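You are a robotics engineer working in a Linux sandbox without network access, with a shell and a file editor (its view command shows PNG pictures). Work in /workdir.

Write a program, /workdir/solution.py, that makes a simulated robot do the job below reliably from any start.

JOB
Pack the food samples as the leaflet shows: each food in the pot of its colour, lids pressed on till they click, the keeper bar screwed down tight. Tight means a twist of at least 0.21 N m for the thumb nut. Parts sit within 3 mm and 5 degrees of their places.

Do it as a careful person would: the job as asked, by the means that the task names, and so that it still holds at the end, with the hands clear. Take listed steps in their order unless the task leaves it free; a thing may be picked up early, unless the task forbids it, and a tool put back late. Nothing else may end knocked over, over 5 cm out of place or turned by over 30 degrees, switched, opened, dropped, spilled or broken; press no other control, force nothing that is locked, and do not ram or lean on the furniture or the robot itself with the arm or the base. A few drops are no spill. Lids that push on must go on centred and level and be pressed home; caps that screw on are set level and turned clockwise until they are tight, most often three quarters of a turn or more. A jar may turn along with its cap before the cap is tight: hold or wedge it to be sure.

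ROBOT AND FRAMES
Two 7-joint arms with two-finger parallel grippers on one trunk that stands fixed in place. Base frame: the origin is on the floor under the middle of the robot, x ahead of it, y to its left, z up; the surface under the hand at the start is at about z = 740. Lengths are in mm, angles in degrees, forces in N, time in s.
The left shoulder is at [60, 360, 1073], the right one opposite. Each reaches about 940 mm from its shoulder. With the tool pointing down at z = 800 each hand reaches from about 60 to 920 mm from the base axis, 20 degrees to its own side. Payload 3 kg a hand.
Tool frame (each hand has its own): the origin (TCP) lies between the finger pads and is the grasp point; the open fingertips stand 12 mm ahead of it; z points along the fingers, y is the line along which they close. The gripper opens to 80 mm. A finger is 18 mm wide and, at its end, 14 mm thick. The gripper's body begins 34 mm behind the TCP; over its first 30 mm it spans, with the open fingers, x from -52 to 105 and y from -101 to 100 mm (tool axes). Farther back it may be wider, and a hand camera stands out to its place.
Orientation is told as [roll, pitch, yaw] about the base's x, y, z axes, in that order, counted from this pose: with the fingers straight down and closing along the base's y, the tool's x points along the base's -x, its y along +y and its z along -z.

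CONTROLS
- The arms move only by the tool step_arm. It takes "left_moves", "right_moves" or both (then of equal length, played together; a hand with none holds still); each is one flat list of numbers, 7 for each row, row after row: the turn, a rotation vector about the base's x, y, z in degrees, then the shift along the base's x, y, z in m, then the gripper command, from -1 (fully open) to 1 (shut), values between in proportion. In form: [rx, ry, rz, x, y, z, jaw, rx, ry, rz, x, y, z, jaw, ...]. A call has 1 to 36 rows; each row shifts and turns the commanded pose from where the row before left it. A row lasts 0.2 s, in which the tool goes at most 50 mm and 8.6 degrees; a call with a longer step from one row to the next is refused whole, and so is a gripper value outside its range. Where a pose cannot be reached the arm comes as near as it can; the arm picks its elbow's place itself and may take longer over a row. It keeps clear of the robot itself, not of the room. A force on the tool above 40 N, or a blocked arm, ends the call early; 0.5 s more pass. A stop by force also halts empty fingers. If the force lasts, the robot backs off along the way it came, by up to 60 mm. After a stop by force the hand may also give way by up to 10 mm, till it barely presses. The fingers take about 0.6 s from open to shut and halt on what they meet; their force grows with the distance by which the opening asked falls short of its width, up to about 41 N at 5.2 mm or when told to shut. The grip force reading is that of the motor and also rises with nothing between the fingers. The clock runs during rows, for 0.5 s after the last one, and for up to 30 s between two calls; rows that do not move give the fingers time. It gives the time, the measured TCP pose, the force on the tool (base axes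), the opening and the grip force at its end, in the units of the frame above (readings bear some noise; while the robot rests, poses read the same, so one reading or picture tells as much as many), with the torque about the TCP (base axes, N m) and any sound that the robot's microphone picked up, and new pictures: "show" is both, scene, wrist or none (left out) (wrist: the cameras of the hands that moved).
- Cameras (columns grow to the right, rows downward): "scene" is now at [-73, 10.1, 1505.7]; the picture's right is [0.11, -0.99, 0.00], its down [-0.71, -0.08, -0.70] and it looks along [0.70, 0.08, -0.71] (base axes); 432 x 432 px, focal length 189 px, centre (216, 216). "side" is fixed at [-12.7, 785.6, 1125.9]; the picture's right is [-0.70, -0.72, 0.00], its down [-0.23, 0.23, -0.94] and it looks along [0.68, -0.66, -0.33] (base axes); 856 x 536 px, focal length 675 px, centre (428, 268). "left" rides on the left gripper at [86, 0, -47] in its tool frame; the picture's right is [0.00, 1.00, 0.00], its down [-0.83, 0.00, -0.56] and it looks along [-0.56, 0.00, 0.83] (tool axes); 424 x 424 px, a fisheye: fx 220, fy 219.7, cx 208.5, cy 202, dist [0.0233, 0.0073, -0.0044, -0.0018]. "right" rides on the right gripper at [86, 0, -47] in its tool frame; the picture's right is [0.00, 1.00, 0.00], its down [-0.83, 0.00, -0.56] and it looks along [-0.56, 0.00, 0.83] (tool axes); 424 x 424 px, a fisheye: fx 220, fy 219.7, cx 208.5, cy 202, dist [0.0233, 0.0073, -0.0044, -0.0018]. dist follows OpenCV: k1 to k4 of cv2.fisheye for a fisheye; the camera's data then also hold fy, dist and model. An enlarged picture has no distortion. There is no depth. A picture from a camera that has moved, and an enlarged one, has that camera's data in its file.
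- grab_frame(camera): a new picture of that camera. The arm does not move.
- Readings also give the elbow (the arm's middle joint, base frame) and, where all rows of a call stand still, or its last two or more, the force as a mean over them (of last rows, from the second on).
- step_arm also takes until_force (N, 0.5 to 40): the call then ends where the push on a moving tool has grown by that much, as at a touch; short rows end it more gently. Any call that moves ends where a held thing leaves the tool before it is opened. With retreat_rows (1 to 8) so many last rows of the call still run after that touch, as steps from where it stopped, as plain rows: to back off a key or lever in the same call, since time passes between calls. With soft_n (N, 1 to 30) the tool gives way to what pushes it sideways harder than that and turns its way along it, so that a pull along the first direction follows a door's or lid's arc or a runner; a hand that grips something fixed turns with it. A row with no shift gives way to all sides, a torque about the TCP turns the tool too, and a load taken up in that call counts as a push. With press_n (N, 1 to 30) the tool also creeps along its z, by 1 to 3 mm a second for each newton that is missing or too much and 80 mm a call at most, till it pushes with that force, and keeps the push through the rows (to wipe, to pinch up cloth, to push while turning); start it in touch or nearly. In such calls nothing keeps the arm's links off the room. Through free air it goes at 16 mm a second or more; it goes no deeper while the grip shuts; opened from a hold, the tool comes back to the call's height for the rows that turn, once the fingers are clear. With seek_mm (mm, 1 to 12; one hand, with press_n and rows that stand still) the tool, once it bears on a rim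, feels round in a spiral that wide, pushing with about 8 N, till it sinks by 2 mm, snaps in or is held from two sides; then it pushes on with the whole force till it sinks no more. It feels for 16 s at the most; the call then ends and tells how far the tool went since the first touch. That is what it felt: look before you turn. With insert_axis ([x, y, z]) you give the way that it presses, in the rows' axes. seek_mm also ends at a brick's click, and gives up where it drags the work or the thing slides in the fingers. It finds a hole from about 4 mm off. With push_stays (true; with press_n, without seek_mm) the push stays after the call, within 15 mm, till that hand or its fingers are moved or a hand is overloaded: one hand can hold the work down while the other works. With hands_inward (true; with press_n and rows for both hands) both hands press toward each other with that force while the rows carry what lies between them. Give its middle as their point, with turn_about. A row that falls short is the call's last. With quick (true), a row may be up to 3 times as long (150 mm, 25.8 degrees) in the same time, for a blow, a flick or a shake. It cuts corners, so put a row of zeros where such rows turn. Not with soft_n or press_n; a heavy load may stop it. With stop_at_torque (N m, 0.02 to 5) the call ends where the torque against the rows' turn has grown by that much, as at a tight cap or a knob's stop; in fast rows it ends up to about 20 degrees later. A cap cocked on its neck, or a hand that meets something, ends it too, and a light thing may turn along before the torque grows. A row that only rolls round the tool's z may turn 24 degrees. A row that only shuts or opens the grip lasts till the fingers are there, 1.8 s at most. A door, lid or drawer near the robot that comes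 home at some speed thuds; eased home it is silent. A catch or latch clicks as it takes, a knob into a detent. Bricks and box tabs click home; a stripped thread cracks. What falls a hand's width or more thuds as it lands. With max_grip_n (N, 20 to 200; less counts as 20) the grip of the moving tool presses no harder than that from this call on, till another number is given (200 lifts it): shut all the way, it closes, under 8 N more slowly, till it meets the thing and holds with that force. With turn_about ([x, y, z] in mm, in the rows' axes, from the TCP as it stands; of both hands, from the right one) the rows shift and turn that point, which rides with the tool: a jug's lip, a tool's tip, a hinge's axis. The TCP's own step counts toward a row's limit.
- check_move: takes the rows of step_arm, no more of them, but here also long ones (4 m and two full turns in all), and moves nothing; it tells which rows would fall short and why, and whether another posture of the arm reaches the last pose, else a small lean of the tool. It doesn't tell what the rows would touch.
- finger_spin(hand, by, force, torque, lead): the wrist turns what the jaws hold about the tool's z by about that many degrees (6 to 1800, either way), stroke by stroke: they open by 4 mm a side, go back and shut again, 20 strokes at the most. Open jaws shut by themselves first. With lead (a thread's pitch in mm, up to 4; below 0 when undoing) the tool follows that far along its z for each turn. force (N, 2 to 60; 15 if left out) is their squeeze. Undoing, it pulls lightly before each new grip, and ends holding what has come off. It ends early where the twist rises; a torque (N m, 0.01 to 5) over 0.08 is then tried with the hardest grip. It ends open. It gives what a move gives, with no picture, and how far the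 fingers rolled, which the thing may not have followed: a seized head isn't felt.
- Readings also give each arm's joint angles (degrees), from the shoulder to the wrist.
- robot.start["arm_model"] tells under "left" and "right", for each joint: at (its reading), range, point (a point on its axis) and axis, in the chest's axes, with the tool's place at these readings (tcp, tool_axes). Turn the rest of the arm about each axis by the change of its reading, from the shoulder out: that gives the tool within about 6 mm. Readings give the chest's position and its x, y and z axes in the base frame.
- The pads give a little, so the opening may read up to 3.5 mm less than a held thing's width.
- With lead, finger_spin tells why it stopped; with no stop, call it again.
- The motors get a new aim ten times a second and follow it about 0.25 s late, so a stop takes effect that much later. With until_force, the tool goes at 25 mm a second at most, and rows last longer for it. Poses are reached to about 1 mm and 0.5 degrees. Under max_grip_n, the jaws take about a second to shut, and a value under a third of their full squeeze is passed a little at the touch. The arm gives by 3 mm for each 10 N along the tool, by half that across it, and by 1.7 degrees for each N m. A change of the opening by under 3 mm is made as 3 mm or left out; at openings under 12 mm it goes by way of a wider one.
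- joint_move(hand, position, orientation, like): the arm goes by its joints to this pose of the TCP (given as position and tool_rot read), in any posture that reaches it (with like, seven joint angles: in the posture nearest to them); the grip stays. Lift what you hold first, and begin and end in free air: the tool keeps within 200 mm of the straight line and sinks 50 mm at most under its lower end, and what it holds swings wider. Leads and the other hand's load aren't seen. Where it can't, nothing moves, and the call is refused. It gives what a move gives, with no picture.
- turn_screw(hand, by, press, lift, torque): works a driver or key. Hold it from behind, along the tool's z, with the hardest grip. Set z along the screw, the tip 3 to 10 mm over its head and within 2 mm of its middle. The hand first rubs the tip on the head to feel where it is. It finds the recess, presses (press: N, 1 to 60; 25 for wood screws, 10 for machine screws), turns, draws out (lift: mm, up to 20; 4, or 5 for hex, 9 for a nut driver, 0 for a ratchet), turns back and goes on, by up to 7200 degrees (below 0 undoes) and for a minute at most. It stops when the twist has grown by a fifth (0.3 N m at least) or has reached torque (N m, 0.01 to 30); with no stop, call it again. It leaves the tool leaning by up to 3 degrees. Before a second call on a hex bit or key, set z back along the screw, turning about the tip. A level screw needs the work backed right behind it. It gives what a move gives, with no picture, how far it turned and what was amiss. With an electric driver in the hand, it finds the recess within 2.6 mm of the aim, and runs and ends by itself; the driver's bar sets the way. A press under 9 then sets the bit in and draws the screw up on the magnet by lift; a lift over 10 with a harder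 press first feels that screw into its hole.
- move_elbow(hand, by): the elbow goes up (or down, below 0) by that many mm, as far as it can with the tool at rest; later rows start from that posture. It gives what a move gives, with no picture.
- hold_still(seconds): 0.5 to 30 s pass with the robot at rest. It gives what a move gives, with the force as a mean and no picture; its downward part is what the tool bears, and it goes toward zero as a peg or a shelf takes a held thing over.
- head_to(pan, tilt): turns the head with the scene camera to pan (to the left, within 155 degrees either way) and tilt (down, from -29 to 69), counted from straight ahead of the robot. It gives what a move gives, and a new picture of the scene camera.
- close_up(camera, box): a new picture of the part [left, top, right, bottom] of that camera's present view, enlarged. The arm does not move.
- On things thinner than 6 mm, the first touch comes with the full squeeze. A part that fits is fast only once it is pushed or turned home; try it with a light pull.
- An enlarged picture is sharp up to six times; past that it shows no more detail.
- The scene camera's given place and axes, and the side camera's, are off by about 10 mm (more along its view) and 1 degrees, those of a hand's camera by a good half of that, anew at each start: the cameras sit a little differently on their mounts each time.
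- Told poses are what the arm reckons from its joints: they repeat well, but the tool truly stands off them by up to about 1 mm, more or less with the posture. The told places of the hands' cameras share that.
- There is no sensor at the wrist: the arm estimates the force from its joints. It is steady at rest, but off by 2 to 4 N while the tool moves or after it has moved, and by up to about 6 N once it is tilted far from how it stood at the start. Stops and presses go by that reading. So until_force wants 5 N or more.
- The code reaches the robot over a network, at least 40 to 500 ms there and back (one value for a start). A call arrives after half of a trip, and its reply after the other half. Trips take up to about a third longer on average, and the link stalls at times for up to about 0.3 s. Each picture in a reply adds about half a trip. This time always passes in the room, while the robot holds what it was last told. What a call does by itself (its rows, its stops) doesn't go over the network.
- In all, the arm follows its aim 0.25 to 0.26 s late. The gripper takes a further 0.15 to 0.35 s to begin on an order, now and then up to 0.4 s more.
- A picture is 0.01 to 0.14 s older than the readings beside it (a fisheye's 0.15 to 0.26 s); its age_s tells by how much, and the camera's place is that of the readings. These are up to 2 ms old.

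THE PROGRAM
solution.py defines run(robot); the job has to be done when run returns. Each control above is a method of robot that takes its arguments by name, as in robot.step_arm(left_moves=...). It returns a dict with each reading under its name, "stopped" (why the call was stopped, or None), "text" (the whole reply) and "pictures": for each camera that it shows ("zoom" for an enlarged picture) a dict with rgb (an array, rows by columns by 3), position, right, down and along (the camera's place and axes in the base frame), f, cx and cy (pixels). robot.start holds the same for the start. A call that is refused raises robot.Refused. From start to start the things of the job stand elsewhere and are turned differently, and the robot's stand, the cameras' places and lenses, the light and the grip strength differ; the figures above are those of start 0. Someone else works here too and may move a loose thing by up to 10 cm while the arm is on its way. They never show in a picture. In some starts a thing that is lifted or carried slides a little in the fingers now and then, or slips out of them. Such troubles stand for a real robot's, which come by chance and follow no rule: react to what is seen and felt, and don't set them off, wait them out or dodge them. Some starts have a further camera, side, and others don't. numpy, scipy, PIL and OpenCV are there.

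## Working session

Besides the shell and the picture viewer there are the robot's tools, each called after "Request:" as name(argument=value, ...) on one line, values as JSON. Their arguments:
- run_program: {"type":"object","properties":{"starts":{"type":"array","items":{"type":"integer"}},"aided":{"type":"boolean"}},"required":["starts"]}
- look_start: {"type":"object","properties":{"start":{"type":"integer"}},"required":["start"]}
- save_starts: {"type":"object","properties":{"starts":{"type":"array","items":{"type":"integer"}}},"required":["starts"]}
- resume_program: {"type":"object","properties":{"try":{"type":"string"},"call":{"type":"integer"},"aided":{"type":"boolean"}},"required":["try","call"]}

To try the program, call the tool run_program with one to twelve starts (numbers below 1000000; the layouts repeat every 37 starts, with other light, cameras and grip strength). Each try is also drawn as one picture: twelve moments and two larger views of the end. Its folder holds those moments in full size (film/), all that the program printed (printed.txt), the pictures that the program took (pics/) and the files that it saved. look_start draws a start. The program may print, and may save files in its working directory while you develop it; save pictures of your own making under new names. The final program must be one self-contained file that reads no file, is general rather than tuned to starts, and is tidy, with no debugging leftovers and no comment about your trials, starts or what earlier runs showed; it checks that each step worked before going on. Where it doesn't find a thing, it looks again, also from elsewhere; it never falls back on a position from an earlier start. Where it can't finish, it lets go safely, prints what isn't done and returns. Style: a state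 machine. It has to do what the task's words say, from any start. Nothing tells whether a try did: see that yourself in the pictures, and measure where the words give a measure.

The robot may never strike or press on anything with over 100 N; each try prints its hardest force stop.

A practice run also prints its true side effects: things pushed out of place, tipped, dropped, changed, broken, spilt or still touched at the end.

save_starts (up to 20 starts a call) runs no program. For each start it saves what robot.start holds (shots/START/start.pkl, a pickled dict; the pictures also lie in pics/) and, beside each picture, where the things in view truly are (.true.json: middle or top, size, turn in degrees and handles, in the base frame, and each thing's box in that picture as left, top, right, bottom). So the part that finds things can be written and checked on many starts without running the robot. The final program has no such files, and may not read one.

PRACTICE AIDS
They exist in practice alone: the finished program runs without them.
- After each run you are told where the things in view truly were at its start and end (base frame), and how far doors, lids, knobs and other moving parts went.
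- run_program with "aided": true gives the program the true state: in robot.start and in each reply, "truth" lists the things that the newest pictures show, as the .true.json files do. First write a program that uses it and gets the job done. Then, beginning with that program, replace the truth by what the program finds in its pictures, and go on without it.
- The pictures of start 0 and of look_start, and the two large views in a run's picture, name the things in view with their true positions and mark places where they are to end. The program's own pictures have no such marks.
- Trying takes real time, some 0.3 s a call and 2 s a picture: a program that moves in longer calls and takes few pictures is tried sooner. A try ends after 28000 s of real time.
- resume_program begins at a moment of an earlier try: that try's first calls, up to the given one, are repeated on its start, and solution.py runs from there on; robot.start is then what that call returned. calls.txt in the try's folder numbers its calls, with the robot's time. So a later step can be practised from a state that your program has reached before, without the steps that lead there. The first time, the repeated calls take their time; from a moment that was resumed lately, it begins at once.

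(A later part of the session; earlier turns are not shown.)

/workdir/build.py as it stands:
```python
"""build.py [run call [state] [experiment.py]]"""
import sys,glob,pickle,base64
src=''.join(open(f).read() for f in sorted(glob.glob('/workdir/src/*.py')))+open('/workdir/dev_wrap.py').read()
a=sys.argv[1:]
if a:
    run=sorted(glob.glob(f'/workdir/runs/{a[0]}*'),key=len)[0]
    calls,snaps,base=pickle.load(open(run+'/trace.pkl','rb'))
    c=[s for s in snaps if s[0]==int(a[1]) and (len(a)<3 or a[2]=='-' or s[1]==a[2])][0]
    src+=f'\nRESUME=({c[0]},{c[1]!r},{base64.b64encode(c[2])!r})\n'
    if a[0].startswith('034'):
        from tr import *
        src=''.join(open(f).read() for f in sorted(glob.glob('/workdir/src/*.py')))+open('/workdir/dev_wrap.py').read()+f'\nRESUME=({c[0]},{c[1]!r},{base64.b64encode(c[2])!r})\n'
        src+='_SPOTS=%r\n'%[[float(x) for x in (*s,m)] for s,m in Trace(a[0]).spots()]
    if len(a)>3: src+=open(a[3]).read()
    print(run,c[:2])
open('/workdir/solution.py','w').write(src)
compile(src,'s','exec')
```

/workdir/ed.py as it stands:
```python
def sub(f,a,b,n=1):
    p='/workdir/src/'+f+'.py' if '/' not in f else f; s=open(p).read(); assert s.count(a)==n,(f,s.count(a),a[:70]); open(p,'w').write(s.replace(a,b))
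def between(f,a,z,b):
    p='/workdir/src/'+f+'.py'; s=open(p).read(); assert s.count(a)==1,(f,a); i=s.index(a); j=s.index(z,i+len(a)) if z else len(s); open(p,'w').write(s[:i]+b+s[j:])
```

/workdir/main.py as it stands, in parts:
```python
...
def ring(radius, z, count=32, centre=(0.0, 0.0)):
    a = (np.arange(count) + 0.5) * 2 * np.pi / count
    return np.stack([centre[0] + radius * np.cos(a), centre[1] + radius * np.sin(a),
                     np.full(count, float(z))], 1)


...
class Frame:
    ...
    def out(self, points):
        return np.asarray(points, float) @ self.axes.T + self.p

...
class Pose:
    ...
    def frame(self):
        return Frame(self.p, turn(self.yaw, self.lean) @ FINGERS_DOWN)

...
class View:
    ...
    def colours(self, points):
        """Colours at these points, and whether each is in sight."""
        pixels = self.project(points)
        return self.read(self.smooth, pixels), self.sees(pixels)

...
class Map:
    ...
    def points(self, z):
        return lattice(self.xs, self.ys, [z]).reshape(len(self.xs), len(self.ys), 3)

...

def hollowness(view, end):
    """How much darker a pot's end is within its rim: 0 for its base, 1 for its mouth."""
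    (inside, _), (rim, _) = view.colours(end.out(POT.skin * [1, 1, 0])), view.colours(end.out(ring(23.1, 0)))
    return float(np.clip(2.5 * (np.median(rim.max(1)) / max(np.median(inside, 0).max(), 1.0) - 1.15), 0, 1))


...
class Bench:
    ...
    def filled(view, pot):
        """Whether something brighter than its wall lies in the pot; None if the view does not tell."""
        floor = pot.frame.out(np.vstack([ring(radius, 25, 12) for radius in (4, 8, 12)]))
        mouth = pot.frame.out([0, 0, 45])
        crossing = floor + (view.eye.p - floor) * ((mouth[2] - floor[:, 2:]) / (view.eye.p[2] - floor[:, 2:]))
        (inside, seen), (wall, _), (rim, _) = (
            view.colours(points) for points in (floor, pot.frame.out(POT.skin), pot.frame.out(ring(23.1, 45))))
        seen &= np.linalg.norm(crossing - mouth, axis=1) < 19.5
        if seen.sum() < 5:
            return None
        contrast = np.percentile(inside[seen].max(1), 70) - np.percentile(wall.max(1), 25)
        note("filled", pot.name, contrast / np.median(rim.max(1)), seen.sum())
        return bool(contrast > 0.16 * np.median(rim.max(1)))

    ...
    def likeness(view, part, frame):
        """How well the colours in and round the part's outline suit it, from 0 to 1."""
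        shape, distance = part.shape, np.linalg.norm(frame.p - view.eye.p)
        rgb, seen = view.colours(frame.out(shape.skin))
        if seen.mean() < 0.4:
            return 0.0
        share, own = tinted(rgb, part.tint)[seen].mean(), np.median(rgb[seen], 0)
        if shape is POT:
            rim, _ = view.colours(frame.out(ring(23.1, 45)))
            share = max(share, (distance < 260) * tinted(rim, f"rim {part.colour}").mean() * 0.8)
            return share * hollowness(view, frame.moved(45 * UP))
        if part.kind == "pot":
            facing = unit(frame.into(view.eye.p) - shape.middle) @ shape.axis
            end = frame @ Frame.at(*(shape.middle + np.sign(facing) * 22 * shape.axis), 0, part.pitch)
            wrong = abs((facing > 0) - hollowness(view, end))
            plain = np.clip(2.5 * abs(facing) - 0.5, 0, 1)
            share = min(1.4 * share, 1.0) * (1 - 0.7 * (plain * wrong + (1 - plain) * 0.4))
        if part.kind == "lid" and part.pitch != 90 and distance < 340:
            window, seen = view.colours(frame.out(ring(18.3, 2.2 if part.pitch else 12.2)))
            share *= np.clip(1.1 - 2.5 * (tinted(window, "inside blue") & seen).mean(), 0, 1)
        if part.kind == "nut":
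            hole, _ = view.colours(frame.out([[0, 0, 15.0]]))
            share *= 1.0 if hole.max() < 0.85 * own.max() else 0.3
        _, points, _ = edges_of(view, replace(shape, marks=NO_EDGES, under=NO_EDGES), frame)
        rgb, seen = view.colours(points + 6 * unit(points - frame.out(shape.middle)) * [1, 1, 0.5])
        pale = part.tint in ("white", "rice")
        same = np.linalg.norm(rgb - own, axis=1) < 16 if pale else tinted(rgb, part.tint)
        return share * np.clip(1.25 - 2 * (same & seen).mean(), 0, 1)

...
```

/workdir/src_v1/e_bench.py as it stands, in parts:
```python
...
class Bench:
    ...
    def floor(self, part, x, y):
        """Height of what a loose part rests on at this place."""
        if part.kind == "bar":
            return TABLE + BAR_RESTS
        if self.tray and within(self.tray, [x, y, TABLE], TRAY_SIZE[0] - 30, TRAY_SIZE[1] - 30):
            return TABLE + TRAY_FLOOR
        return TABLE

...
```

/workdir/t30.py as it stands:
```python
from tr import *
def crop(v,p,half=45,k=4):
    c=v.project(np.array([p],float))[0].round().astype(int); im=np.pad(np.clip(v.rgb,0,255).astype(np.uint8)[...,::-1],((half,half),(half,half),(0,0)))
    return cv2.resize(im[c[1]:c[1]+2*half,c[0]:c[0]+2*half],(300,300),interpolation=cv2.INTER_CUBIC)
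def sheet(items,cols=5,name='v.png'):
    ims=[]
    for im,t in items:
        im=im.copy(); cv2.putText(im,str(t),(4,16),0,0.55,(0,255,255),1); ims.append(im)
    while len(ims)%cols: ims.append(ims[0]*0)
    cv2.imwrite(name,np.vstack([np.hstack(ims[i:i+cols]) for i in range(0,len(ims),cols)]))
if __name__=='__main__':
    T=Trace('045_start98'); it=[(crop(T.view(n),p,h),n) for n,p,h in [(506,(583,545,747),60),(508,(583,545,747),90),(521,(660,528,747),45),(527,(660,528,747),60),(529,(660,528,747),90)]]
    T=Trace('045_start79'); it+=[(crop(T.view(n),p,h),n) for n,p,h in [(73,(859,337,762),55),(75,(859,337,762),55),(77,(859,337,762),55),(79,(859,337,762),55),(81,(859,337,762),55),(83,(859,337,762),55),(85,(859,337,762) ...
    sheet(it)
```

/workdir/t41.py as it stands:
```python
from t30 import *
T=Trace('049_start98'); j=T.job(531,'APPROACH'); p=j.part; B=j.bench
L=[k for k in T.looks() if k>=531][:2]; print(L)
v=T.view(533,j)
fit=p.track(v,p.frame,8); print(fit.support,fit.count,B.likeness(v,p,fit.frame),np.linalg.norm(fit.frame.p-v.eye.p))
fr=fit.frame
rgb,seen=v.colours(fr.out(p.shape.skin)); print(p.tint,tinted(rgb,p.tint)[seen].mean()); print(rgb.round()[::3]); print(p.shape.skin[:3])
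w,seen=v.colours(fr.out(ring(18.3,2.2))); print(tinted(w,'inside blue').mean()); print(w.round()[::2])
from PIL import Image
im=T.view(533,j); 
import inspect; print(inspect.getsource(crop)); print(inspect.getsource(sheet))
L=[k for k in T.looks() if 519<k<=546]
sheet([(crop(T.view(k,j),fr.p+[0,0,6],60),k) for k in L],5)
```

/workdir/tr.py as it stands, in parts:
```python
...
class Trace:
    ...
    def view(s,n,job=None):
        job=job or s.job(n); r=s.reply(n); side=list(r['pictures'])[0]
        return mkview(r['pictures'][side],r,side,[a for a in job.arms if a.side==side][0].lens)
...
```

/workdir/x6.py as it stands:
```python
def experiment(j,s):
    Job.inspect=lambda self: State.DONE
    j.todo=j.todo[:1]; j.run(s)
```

View /workdir/v.png

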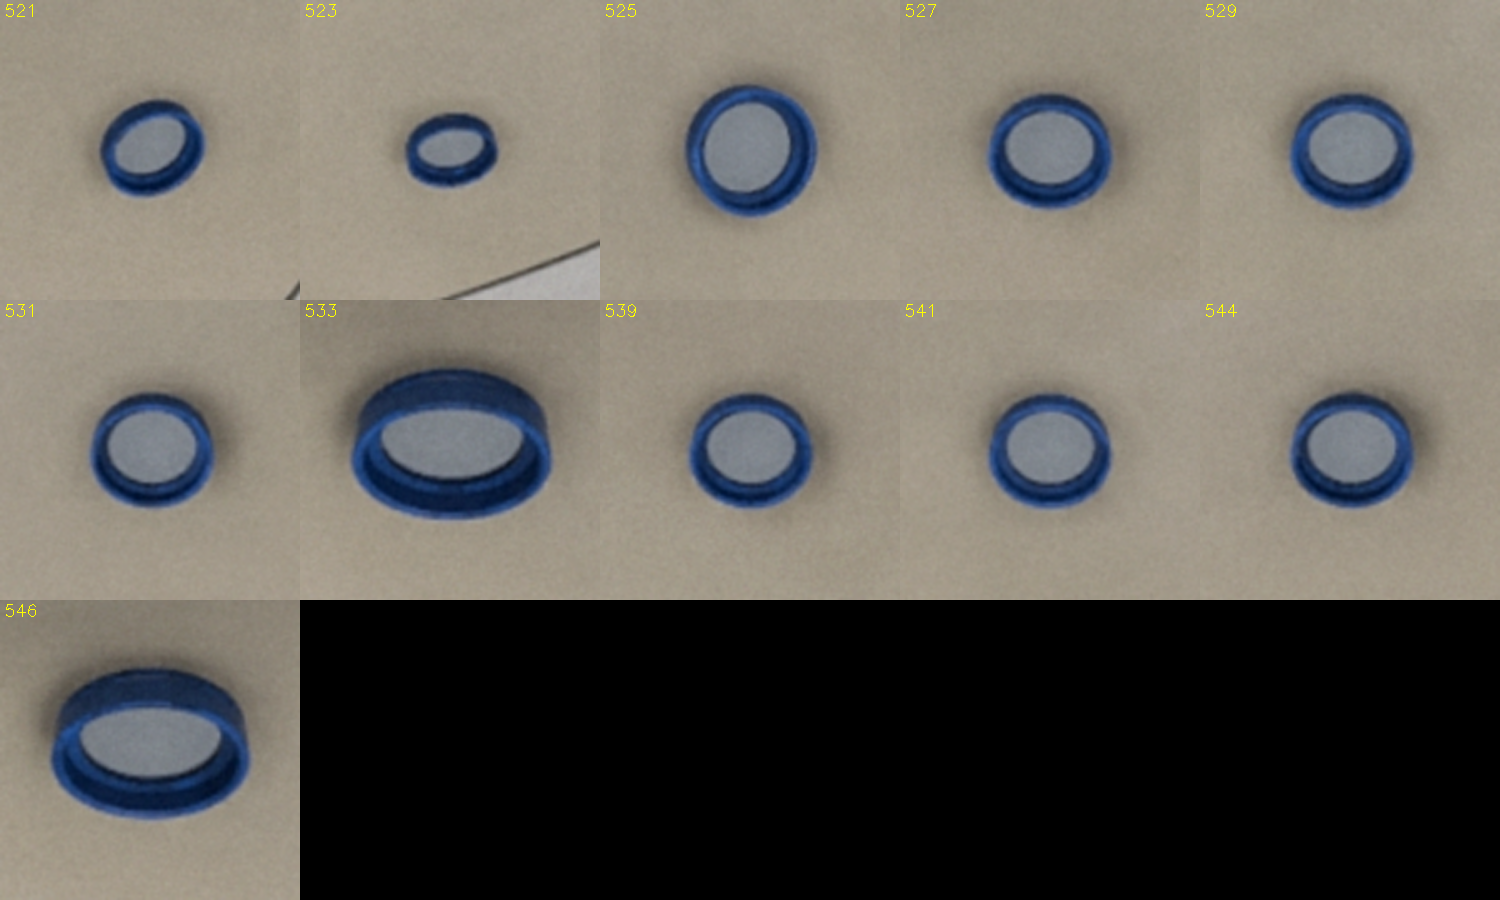

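```bash
cd /workdir && cp -r src src_v6 && python3 - <<'E'
from ed import *
sub('e_bench','''def hollowness(view, end):''','''def seen_through(view, points, mouth, radius):
    """Which of these points show through a level, round mouth above them."""
    crossing = points + (view.eye.p - points) * ((mouth[2] - points[:, 2:]) / (view.eye.p[2] - points[:, 2:]))
    return np.linalg.norm(crossing - mouth, axis=1) < radius


def hollowness(view, end):''')
sub('e_bench','''        mouth = pot.frame.out([0, 0, 45])
        crossing = floor + (view.eye.p - floor) * ((mouth[2] - floor[:, 2:]) / (view.eye.p[2] - floor[:, 2:]))
''','')
sub('e_bench','''        seen &= np.linalg.norm(crossing - mouth, axis=1) < 19.5
''','''        seen &= seen_through(view, floor, pot.frame.out([0, 0, 45]), 19.5)
''')
sub('e_bench','''            window, seen = view.colours(frame.out(ring(18.3, 2.2 if part.pitch else 12.2)))
''','''            points = frame.out(ring(18.3, 2.2 if part.pitch else 12.2))
            window, seen = view.colours(points)
            seen &= seen_through(view, points, frame.out([0, 0, 13]), 23.5)
''')
E
python3 t41.py | sed -n 2p; python3 t37.py | grep -v "^0[0-9][0-9]_" | cut -c1-200
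```

```text
0.8333333333333334 108 0.8333333333333334 166.25450176529145
79brown 90 3 OK  [0.0, 0.135, 0.106, 0.099] 1.3 0.7mm 0.2s
79brown 90 4 OK  [0.0, 0.157, 0.08, 0.078] 2.0 0.8mm 0.3s
79brown 180 2 OK  [0.004, 0.111, 0.033, 0.263] 2.4 0.7mm 0.3s
start36cbrown 0 1 OK  [0.148, 0.081, 0.078, 0.023] 1.8 1.1mm 0.1s
start74cbrown 0 1 OK  [0.15, 0.076, 0.06, 0.027] 2.0 0.6mm 0.1s
lid 180 3 OK  [0.073, 0.005, 0.009, 0.165] 2.3 0.8mm 0.2s
lid 180 3 OK  [0.038, 0.01, 0.012, 0.197] 5.2 1.4mm 0.2s
lid 90 3 OK  [0.0, 0.249, 0.16, 0.001] 1.6 0.6mm 0.2s
   [0] make out lid 3 0:[451. 335. 740.] y-0 0.281 90:[448. 313. 740.] y-96 0.004 90:[448. 313. 740.] y84 0.003 180:[453. 338. 740.] y-0 0.090
```

```bash
cd /workdir && python3 build.py 045_start98 519 SEARCH x6.py
```

```text
/workdir/runs/045_start98 (519, 'SEARCH')
```

Request:
resume_program(try="runs/045_start98", call=519)

```text
start 98: the program ran to its end; ended at 1120 s after 83 calls; force stops 0; side effects: none; picture: runs/050_start98/film.png
truly, at the start (base frame, mm): sample carrier middle [755.0, 85.0, 782.0], turned -94.0 degrees; white sample pot middle [760.0, 312.0, 762.0], turned 55.0 degrees; rice ball middle [621.0, -327.0, 756.0], turned -74.0 degrees; brown sample pot middle [845.0, 327.0, 762.0], turned 26.0 degrees; chicken bite middle [688.0, -252.0, 755.0], turned -60.0 degrees; orange sample pot middle [918.0, 519.0, 762.0], turned 139.0 degrees; carrot round middle [616.0, -183.0, 755.0], turned -88.0 degrees; yellow sample pot middle [580.0, 448.0, 762.0], turned 134.0 degrees; small corn round middle [619.0, -255.0, 754.0], turned -81.0 degrees; green sample pot middle [801.0, 548.0, 762.0], turned 148.0 degrees; chayote cube middle [686.0, -180.0, 755.0], turned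 -67.0 degrees; red sample pot middle [720.0, 459.0, 762.0], turned 110.0 degrees; watermelon cube middle [691.0, -324.0, 755.0], turned -53.0 degrees; keeper bar middle [905.0, -200.0, 757.0], turned -89.0 degrees; pot lid middle [582.0, 545.0, 747.0], turned -60.0 degrees; pot lid middle [557.0, 291.0, 747.0], turned 87.0 degrees
truly, at the end (base frame, mm): sample carrier middle [755.0, 85.0, 782.0], turned -94.0 degrees; white sample pot middle [808.0, 163.0, 769.0], turned 81.0 degrees; brown sample pot middle [800.0, 81.0, 769.0], turned 17.0 degrees; orange sample pot middle [796.0, 0.0, 769.0], turned -173.0 degrees; yellow sample pot middle [716.0, 170.0, 769.0], turned 92.0 degrees; small corn round middle [711.0, 168.0, 761.0], turned -80.0 degrees; green sample pot middle [709.0, 89.0, 769.0], turned 144.0 degrees; chayote cube middle [707.0, 89.0, 762.0], turned -94.0 degrees; red sample pot middle [703.0, 6.0, 769.0], turned 103.0 degrees; keeper bar middle [905.0, -200.0, 757.0], turned -89.0 degrees; pot lid middle [716.0, 170.0, 790.0], turned -18.0 degrees; pot lid middle [709.0, 89.0, 790.0], turned 78.0 degrees; pot lid middle [800.0, 81.0, 790.0], turned 179.0 degrees; pot lid middle [808.0, 163.0, 790.0], turned 118.0 degrees; pot lid middle [703.0, 6.0, 790.0], turned -151.0 degrees; pot lid middle [796.0, 0.0, 790.0], turned -111.0 degrees
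```

```bash
cd /workdir && grep -E "make out|!!|plan|score|<<" runs/050_start98/log.txt | cut -c1-200; python3 build.py 045_start79 71 SEARCH x6.py
```

```text
   [531] make out lid 6 0:[659. 528. 740.] y-0 0.064 90:[649. 521. 740.] y26 0.007 90:[647. 520. 740.] y-156 0.008 180:[660. 528. 740.] y-0 0.239
   [531] plan lid 180 left 134.15 <[659. 524. 758.] y75 l-27> <[698. 513. 773.] y90 l57> [698. 502. 740.]
   [533] score 0.69
   [542] << move_elbow None left hand out of reach, approached as far as the arm can: row 1
   [546] << step_arm stopped in row 7 (left hand): the force on the tool changed by as much as was asked; the commanded pose now lies on the row's line, as far along as the tool got
   [557] make out lid 3 0:[701. 517. 740.] y-89 0.001 90:[698. 505. 740.] y-91 0.246 90:[698. 505. 740.] y91 0.150 180:[696. 511. 740.] y-89 0.001
   [557] plan lid 90 left 37.10 <[698. 499. 775.] y-91 l57> <[698. 507. 759.] y-91 l-21> [698. 502. 740.]
   [559] score 0.99
   [571] << step_arm stopped in row 7 (left hand): the force on the tool changed by as much as was asked; the commanded pose now lies on the row's line, as far along as the tool got
   [576] plan lid 0 left 1.28 <[699. 502. 755.] y-27 l0> <[717. 170. 798.] y-34 l0> None
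   [577] << move_elbow None left hand out of reach, approached as far as the arm can: row 1
   [579] score 1.00
   [597] << step_arm None heard: snap
/workdir/runs/045_start79 (71, 'SEARCH')
```

Request:
resume_program(try="runs/045_start79", call=71)

```text
start 79: the program ran to its end; ended at 290 s after 78 calls; force stops 0; side effects: none; picture: runs/051_start79/film.png
truly, at the start (base frame, mm): sample carrier middle [733.0, 21.0, 782.0], turned 0.0 degrees; white sample pot middle [728.0, 259.0, 762.0], turned -21.0 degrees; rice ball middle [535.0, -298.0, 756.0], turned -86.0 degrees; brown sample pot middle [814.0, 390.0, 762.0], turned -160.0 degrees; chicken bite middle [617.0, -240.0, 755.0], turned -72.0 degrees; orange sample pot middle [759.0, 559.0, 762.0], turned -67.0 degrees; carrot round middle [562.0, -156.0, 755.0], turned -100.0 degrees; yellow sample pot middle [827.0, 238.0, 762.0], turned -169.0 degrees; small corn round middle [549.0, -227.0, 754.0], turned -93.0 degrees; green sample pot middle [866.0, 506.0, 762.0], turned 30.0 degrees; chayote cube middle [630.0, -169.0, 755.0], turned -79.0 degrees; red sample pot middle [641.0, 264.0, 762.0], turned -88.0 degrees; watermelon cube middle [604.0, -310.0, 755.0], turned -65.0 degrees; keeper bar middle [771.0, -221.0, 757.0], turned -108.0 degrees; pot lid middle [660.0, 347.0, 747.0], turned -22.0 degrees; pot lid middle [511.0, 417.0, 747.0], turned -79.0 degrees
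truly, at the end (base frame, mm): sample carrier middle [733.0, 21.0, 782.0], turned 0.0 degrees; white sample pot middle [728.0, 259.0, 762.0], turned -21.0 degrees; rice ball middle [535.0, -298.0, 756.0], turned -86.0 degrees; brown sample pot middle [733.0, 66.0, 769.0], turned 139.0 degrees; chicken bite middle [617.0, -240.0, 755.0], turned -72.0 degrees; orange sample pot middle [814.0, 68.0, 769.0], turned -67.0 degrees; carrot round middle [562.0, -156.0, 755.0], turned -100.0 degrees; yellow sample pot middle [827.0, 238.0, 762.0], turned -169.0 degrees; small corn round middle [549.0, -227.0, 754.0], turned -93.0 degrees; green sample pot middle [866.0, 506.0, 762.0], turned 30.0 degrees; chayote cube middle [630.0, -169.0, 755.0], turned -79.0 degrees; red sample pot middle [641.0, 264.0, 762.0], turned -88.0 degrees; watermelon cube middle [604.0, -310.0, 755.0], turned -65.0 degrees; keeper bar middle [771.0, -221.0, 757.0], turned -108.0 degrees; pot lid middle [660.0, 347.0, 747.0], turned -22.0 degrees; pot lid middle [511.0, 417.0, 747.0], turned -79.0 degrees
```

```bash
cd /workdir && grep -E "make out|!!|plan|score|<<|check" runs/051_start79/log.txt | cut -c1-200; cat src/b_arm.py
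```

```text
   [83] make out brown pot 6 0:[859. 335. 740.] y-50 0.000 90:[859. 336. 740.] y-50 0.141 90:[859. 336. 740.] y130 0.089 180:[859. 336. 740.] y-50 0.086
   [83] plan brown pot 90 left 97.72 <[858. 337. 771.] y-50 l-12> <[795. 375. 771.] y-140 l-12> [794. 374. 740.]
   [85] score 0.88
   [108] make out brown pot 3 0:[809. 360. 740.] y-139 0.000 90:[811. 357. 740.] y-139 0.200 90:[811. 357. 740.] y41 0.115 180:[810. 361. 740.] y-139 0.120
   [108] plan brown pot 90 left 47.84 <[810. 356. 771.] y41 l-12> <[791. 378. 772.] y131 l57> [794. 374. 740.]
   [110] score 0.79
   [127] plan brown pot 0 left 2.91 <[794. 375. 782.] y64 l0> <[733.  67. 789.] y70 l0> None
   [129] score 0.80
   [149] check brown pot [ 0.56 -0.61  0.  ] 0.62

# ---------------------------------------------------------------- arms

FINGERS_DOWN = np.diag([-1.0, 1.0, -1.0])
FINGERTIP = 12.5        # ahead of the TCP
CAMERA = (86, 0, -47)   # in the tool frame
STRETCH = 709.0         # farthest the wrist's middle is sent from the shoulder
TOUCH = 8.0             # force at which a feeling move ends
GENTLE = 2.8            # squeeze that holds a food
SOFT_GRIPS = (0.865, 0.79, 0.7)     # openings for a food, as shares of its width
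UPPER_ARM, FOREARM = 326.6, 392.8
USUAL_POSTURE = [0.0, 10.0, 0.0, 110.0, 0.0, 60.0, 0.0]
SURVEY_HEIGHT = TABLE + 320
BODY_BOXES = [((-21, -101, -100), (21, 101, -34)), ((-32, -101, -100), (32, 101, -56)),
              ((-53, -40, -100), (0, 40, -43)), ((0, -18, -110), (70, 18, -60)),
              ((68, -20, -110), (107, 20, -44)), ((-55, -55, -270), (55, 55, -100))]


def finger_boxes(gap):
    """Boxes (low corner, high corner) round both fingers, in the tool frame."""
    boxes = []
    for half, inner, outer, back, front in ((9, 0, 14, -9, FINGERTIP), (10, 2, 21, -20, -9),
                                            (11, 4, 28, -36, -20)):
        boxes.append(((-half, gap / 2 + inner, back), (half, gap / 2 + outer, front)))
        boxes.append(((-half, -gap / 2 - outer, back), (half, -gap / 2 - inner, front)))
    return boxes


@dataclass(frozen=True, eq=False)
class Pose:
    """A pose of the tool.  Lean tips the fingers toward the camera's side and keeps the jaws level."""
    p: np.ndarray
    yaw: float = 0.0
    lean: float = 0.0

    @property
    def frame(self):
        return Frame(self.p, turn(self.yaw, self.lean) @ FINGERS_DOWN)

    def raised(self, by):
        return replace(self, p=self.p + by * UP)

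    def at_height(self, z):
        return self.raised(z - self.p[2])

    def backed(self, by):
        return replace(self, p=self.frame.out([0, 0, -by]))

    def steps_to(self, goal, stride, swing=8.0):
        count = int(np.ceil(max(np.linalg.norm(goal.p - self.p) / stride,
                                np.hypot(goal.yaw - self.yaw, goal.lean - self.lean) / swing, 1)))
        return [Pose(self.p + s * (goal.p - self.p), self.yaw + s * (goal.yaw - self.yaw),
                     self.lean + s * (goal.lean - self.lean)) for s in np.arange(1, count + 1) / count]


class Arm:
    """One arm: its reach, its moves and its camera."""

    def __init__(self, robot, side):
        self.robot, self.side, self.reply = robot, side, robot.start
        model = robot.start["arm_model"][side]
        self.shoulder = (np.array(robot.start["chest position"])
                         + np.array(model["point"][0]) @ np.array(robot.start["chest axes"]))
        self.sense = -np.sign(np.dot(model["axis"][6], model["tool_axes"][2]))     # of the last joint
        self.roll_range = np.sort(self.sense * np.array(model["range"][6])) + [14, -14]
        self.rest = Pose(np.array([380.0, np.copysign(620.0, self.shoulder[1]), SURVEY_HEIGHT]))
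        self.lens = Lens()
        self.opening = min(self.gap, 80.0)
        self.sounds = ""

    def reading(self, name):
        return self.reply[f"{self.side}_{name}"]

    @property
    def gap(self):
        return self.reading("finger_gap")

    @property
    def squeeze(self):
        return self.reading("grasp_force")

    @property
    def twist(self):
        """Torque on the tool about the upright; only its changes are to be trusted."""
        return self.reading("torque")[2]

    @property
    def tool(self):
        """The measured tool frame."""
        axes = Rotation.from_euler("xyz", self.reading("tool_rot"), degrees=True).as_matrix()
        return Frame(np.array(self.reading("position"), float), axes @ FINGERS_DOWN)

    @property
    def pose(self):
        tool = self.tool
        yaw = self.sense * self.reading("joint angles")[6] + self.bearing(tool.p)
        return Pose(tool.p, yaw + wrap(tool.yaw - yaw), np.degrees(np.arctan2(tool.axes[2, 0], -tool.axes[2, 2])))

    def bearing(self, point):
        return float(np.degrees(np.arctan2(point[1] - self.shoulder[1], point[0] - self.shoulder[0])))

    def roll(self, pose):
        """Turn of the last joint at this pose, counted like the yaw."""
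        x, y, _ = pose.frame.into(self.shoulder)
        rough = pose.yaw - self.bearing(pose.p)
        return rough + wrap(np.degrees(np.arctan2(y, x)) - rough)

    def reaches(self, pose, spare=0.0):
        """Whether the pose keeps clear of the joints' ends, and of a straight wrist, which could flip."""
        x, y, z = pose.frame.into(self.shoulder)
        out, back = np.hypot(x, y) - 88, -z - 207       # the shoulder as seen from the wrist's middle
        span = np.hypot(out, back)
        elbow = np.arccos(min((span ** 2 + FOREARM ** 2 - UPPER_ARM ** 2) / (2 * FOREARM * span), 1.0))
        bend = np.degrees(np.arctan2(out, back) - elbow) - 12
        return (250 < span < STRETCH + 0.8 * spare and bend > min(abs(pose.lean), 15) - 10 - spare
                and self.roll_range[0] - spare < self.roll(pose) < self.roll_range[1] + spare)

    def yaws(self, point, first, period):
        """The yaws first + k * period that the wrist may be able to take at this point."""
        low, high = self.roll_range + self.bearing(point) + [-30, 30]
        return np.arange(low + (first - low) % period, high, period)

    def call(self, control, **options):
        self.reply = getattr(self.robot, control)(**options)
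        self.sounds += " ".join(line for line in self.reply["text"].splitlines() if "heard" in line)
        return self.reply

    def send(self, rows, **options):
        """Send rows of turn and shift.  Returns why the arm stopped early, or None."""
        moves = [float(value) for row in rows for value in (*row[:3], *row[3:] / 1000, 1 - self.opening / 40)]
        reply = self.call("step_arm", **{f"{self.side}_moves": moves}, **options)
        if np.any(rows) and "left the tool" in (reply["stopped"] or ""):
            raise Trouble(f"the {self.side} hand has lost what it held")
        return reply["stopped"] or ("out of reach" if "out of reach" in reply["text"] else None)

    def play(self, poses, **options):
        """Pass through these poses, setting out from where the tool is measured to be."""
        for first in range(0, len(poses), 36):
            frames = [self.tool] + [pose.frame for pose in poses[first:first + 36]]
            stop = self.send([np.append(Rotation.from_matrix(b.axes @ a.axes.T).as_rotvec(degrees=True), b.p - a.p)
                              for a, b in zip(frames, frames[1:])], **options)
            if stop:
                return stop
        return None

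    def go(self, *goals, stride=42.0):
        """Through free air, by way of these poses."""
        poses = []
        for goal in goals:
            poses += (poses[-1] if poses else self.pose).steps_to(goal, stride) + [goal]
        stop = self.play(poses)
        if stop and (self.reply["stopped"] or np.linalg.norm(self.tool.p - goals[-1].p) > 3):
            raise Trouble(f"the {self.side} arm stopped: {stop}")

    def touched(self, stop):
        if stop and not self.reply["stopped"]:
            raise Trouble(f"the {self.side} arm stopped: {stop}")
        return bool(stop)

    def feel(self, goal, force=TOUCH, stride=5.0):
        """Slowly to the goal.  True if something is met on the way."""
        return self.touched(self.play(self.pose.steps_to(goal, stride), until_force=force))

    def settle(self, goal):
        """Feel to the goal and take out what the joints' friction leaves.  True if something is met."""
        for _ in range(3):
            if self.feel(goal):
                return True
            if apart(goal.p, self.tool.p) < 0.3:
                break
        return False

    def sink(self, depth, stride, **options):
        """Straight down, or up, with no sideways correction.  True if that ends early."""
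        count = int(np.ceil(max(abs(depth) / stride, 1)))
        return self.touched(self.send([np.array([0, 0, 0, 0, 0, -depth / count])] * count, **options))

    def jaws(self, opening, **options):
        self.opening = float(np.clip(opening, 0, 80))
        self.send(np.zeros((1, 6)), **options)

    def pinch(self, width):
        """Close on a soft thing in one go, to somewhat under its width; further only if that gives no hold."""
        for share in SOFT_GRIPS:
            self.jaws(share * width, max_grip_n=20)
            note("pinch", share * width, self.gap, self.squeeze)
            if self.squeeze > GENTLE:
                return
            self.jaws(width + 8)

    def untwist(self):
        """Take back a flip of the wrist or a sideways drift of the elbow, which bring joints to their ends."""
        joints = self.reading("joint angles")
        if abs(joints[4]) > 110 or joints[5] < -12:
            bearing = self.bearing(self.tool.p)
            x, y, _ = self.shoulder + 500 * turn(bearing)[:, 0]
            self.call("joint_move", hand=self.side, position=[x, y, SURVEY_HEIGHT],
                      orientation=[0.0, 0.0, bearing], like=USUAL_POSTURE)
            note("unflip", np.array(joints), np.array(self.reading("joint angles")))
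        elif abs(joints[2]) > 30:
            self.call("move_elbow", hand=self.side, by=200)

    def look(self):
        self.send(np.zeros((2, 6)), show="wrist")
        return View(self.reply["pictures"][self.side], self.lens, self.tool, self.gap)
```

View /workdir/runs/051_start79/film.png

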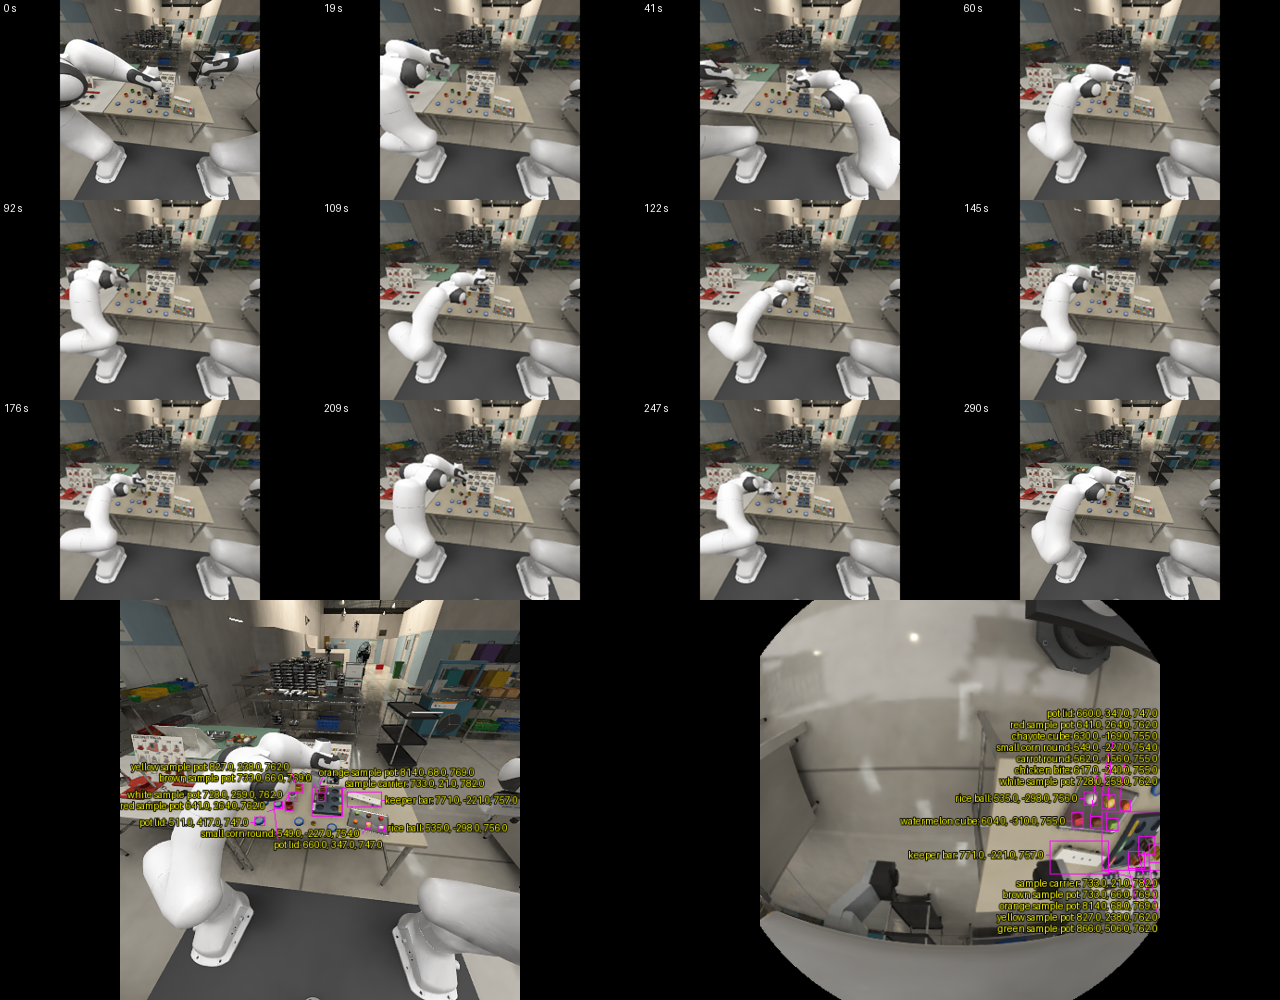

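```bash
cd /workdir && cat x11.py; python3 build.py 045_start87 35 CHOOSE x11.py
```

```text
def experiment(j,s):
    Job.inspect=lambda self: State.DONE
    real=Bench.likeness
    def fake():
        Bench.likeness=staticmethod(lambda *a:1.0); up=Bench.update; Bench.update=lambda *a: None
        try:
            s=State.APPROACH
            while s is not State.SET_DOWN: s=j.enter(s)
            fr=j.arm.tool@j.held; j.enter(s)
        finally: Bench.likeness=staticmethod(real); Bench.update=up
        return fr
    def around(p,tag):
        for sw,lean,h in ((0,-10,210),(50,-10,210),(-50,-10,210),(-110,-10,210),(90,-10,210),(0,25,210),(-170,-10,210)):
            pose=j.planner.vantage(j.arm,np.array([*p[:2],TABLE]),h,sw,lean)
            if pose and j.planner.route(j.arm,pose): j.travel(j.arm,pose); j.arm.look(); note("DATA",*tag)
    for i,step in enumerate(j.todo[:6]):
        j.todo=[step]; j.choose(); p=j.part; j.setbacks=0
        try:
            p.pitch=180; fr=fake(); j.arm.opening=80.0
            around(fr.p,(p.colour,p.kind,90,*fr.p[:2],fr.yaw+180))
            if (i+ODD)%2:
                j.search(); p.pitch=90
                if abs(wrap(p.frame.yaw-fr.yaw))>90: p.frame=p.frame@Frame.at(0,0,0,180)
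                fr=fake(); j.arm.opening=80.0
                around(fr.p,(p.colour,p.kind,180,*fr.p[:2],0.0))
            j.lose_sight(fr.p); j.attempts=0; j.run(State.SEARCH)
        except Trouble as t:
            print("exp",t); j.failed_state=State.CARRY; j.held=None; j.lose_sight(j.plan.pick.p); j.run(State.RECOVER)
ODD=1
/workdir/runs/045_start87 (35, 'CHOOSE')
```

Request:
resume_program(try="runs/045_start87", call=35)

```text
start 87: the program ran to its end; ended at 1563 s after 694 calls; force stops 0; side effects: none; picture: runs/052_start87/film.png
truly, at the start (base frame, mm): sample carrier middle [566.0, 67.0, 782.0], turned -90.0 degrees; white sample pot middle [658.0, 527.0, 762.0], turned -127.0 degrees; rice ball middle [368.0, -297.0, 756.0], turned -75.0 degrees; brown sample pot middle [566.0, 540.0, 762.0], turned -88.0 degrees; chicken bite middle [436.0, -223.0, 755.0], turned -61.0 degrees; orange sample pot middle [727.0, 410.0, 762.0], turned -126.0 degrees; carrot round middle [365.0, -153.0, 755.0], turned -89.0 degrees; yellow sample pot middle [633.0, 298.0, 762.0], turned -176.0 degrees; small corn round middle [366.0, -225.0, 754.0], turned -82.0 degrees; green sample pot middle [455.0, 552.0, 762.0], turned 103.0 degrees; chayote cube middle [434.0, -151.0, 755.0], turned -68.0 degrees; red sample pot middle [639.0, 409.0, 762.0], turned 172.0 degrees; watermelon cube middle [438.0, -295.0, 755.0], turned -54.0 degrees; keeper bar middle [622.0, -234.0, 757.0], turned -87.0 degrees; pot lid middle [396.0, 118.0, 747.0], turned -41.0 degrees; pot lid middle [383.0, 362.0, 747.0], turned -98.0 degrees
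truly, at the end (base frame, mm): sample carrier middle [566.0, 67.0, 782.0], turned -90.0 degrees; white sample pot middle [612.0, 148.0, 769.0], turned -44.0 degrees; rice ball middle [368.0, -297.0, 756.0], turned -75.0 degrees; brown sample pot middle [612.0, 67.0, 769.0], turned 8.0 degrees; chicken bite middle [436.0, -223.0, 755.0], turned -61.0 degrees; orange sample pot middle [612.0, -15.0, 769.0], turned -106.0 degrees; carrot round middle [365.0, -153.0, 755.0], turned -89.0 degrees; yellow sample pot middle [520.0, 149.0, 769.0], turned -151.0 degrees; small corn round middle [366.0, -225.0, 754.0], turned -82.0 degrees; green sample pot middle [521.0, 66.0, 769.0], turned 59.0 degrees; chayote cube middle [434.0, -151.0, 755.0], turned -68.0 degrees; red sample pot middle [520.0, -16.0, 769.0], turned -144.0 degrees; watermelon cube middle [438.0, -295.0, 755.0], turned -54.0 degrees; keeper bar middle [622.0, -234.0, 757.0], turned -87.0 degrees; pot lid middle [396.0, 118.0, 747.0], turned -41.0 degrees; pot lid middle [383.0, 362.0, 747.0], turned -98.0 degrees
```

```bash
cd /workdir && grep -E "make out|!!|check" runs/052_start87/log.txt | sed -E 's/:\[[^]]*\] y-?[0-9]+//g' | cut -c1-120; python3 build.py
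```

```text
   [74] make out orange pot 3 0 0.000 90 0.131 90 0.166 180 0.087
   [114] make out orange pot 3 0 0.000 90 0.065 90 0.044 180 0.232
   [140] make out orange pot 3 0 0.000 90 0.156 90 0.101 180 0.062
   [183] check orange pot [-0.46 -0.49  0.  ] 0.66
   [223] make out brown pot 3 0 0.000 90 0.178 90 0.118 180 0.098
   [266] check brown pot [ 0.02 -0.03  0.  ] 0.60
   [307] make out white pot 3 0 0.000 90 0.084 90 0.106 180 0.045
   [347] make out white pot 3 0 0.000 90 0.053 90 0.037 180 0.146
   [372] make out white pot 3 0 0.000 90 0.125 90 0.075 180 0.057
   [414] check white pot [ 0.45 -0.63  0.  ] 0.75
   [455] make out red pot 3 0 0.000 90 0.188 90 0.125 180 0.083
   [498] check red pot [-0.77 -0.74  0.  ] 0.83
   [538] make out green pot 3 0 0.000 90 0.184 90 0.116 180 0.085
   [578] make out green pot 3 0 0.000 90 0.073 90 0.047 180 0.262
   [603] make out green pot 3 0 0.000 90 0.176 90 0.108 180 0.085
   [645] check green pot [0.04 0.06 0.  ] 0.48
   [687] make out yellow pot 3 0 0.000 90 0.131 90 0.165 180 0.078
   [729] check yellow pot [0.04 0.16 0.  ] 0.74
```

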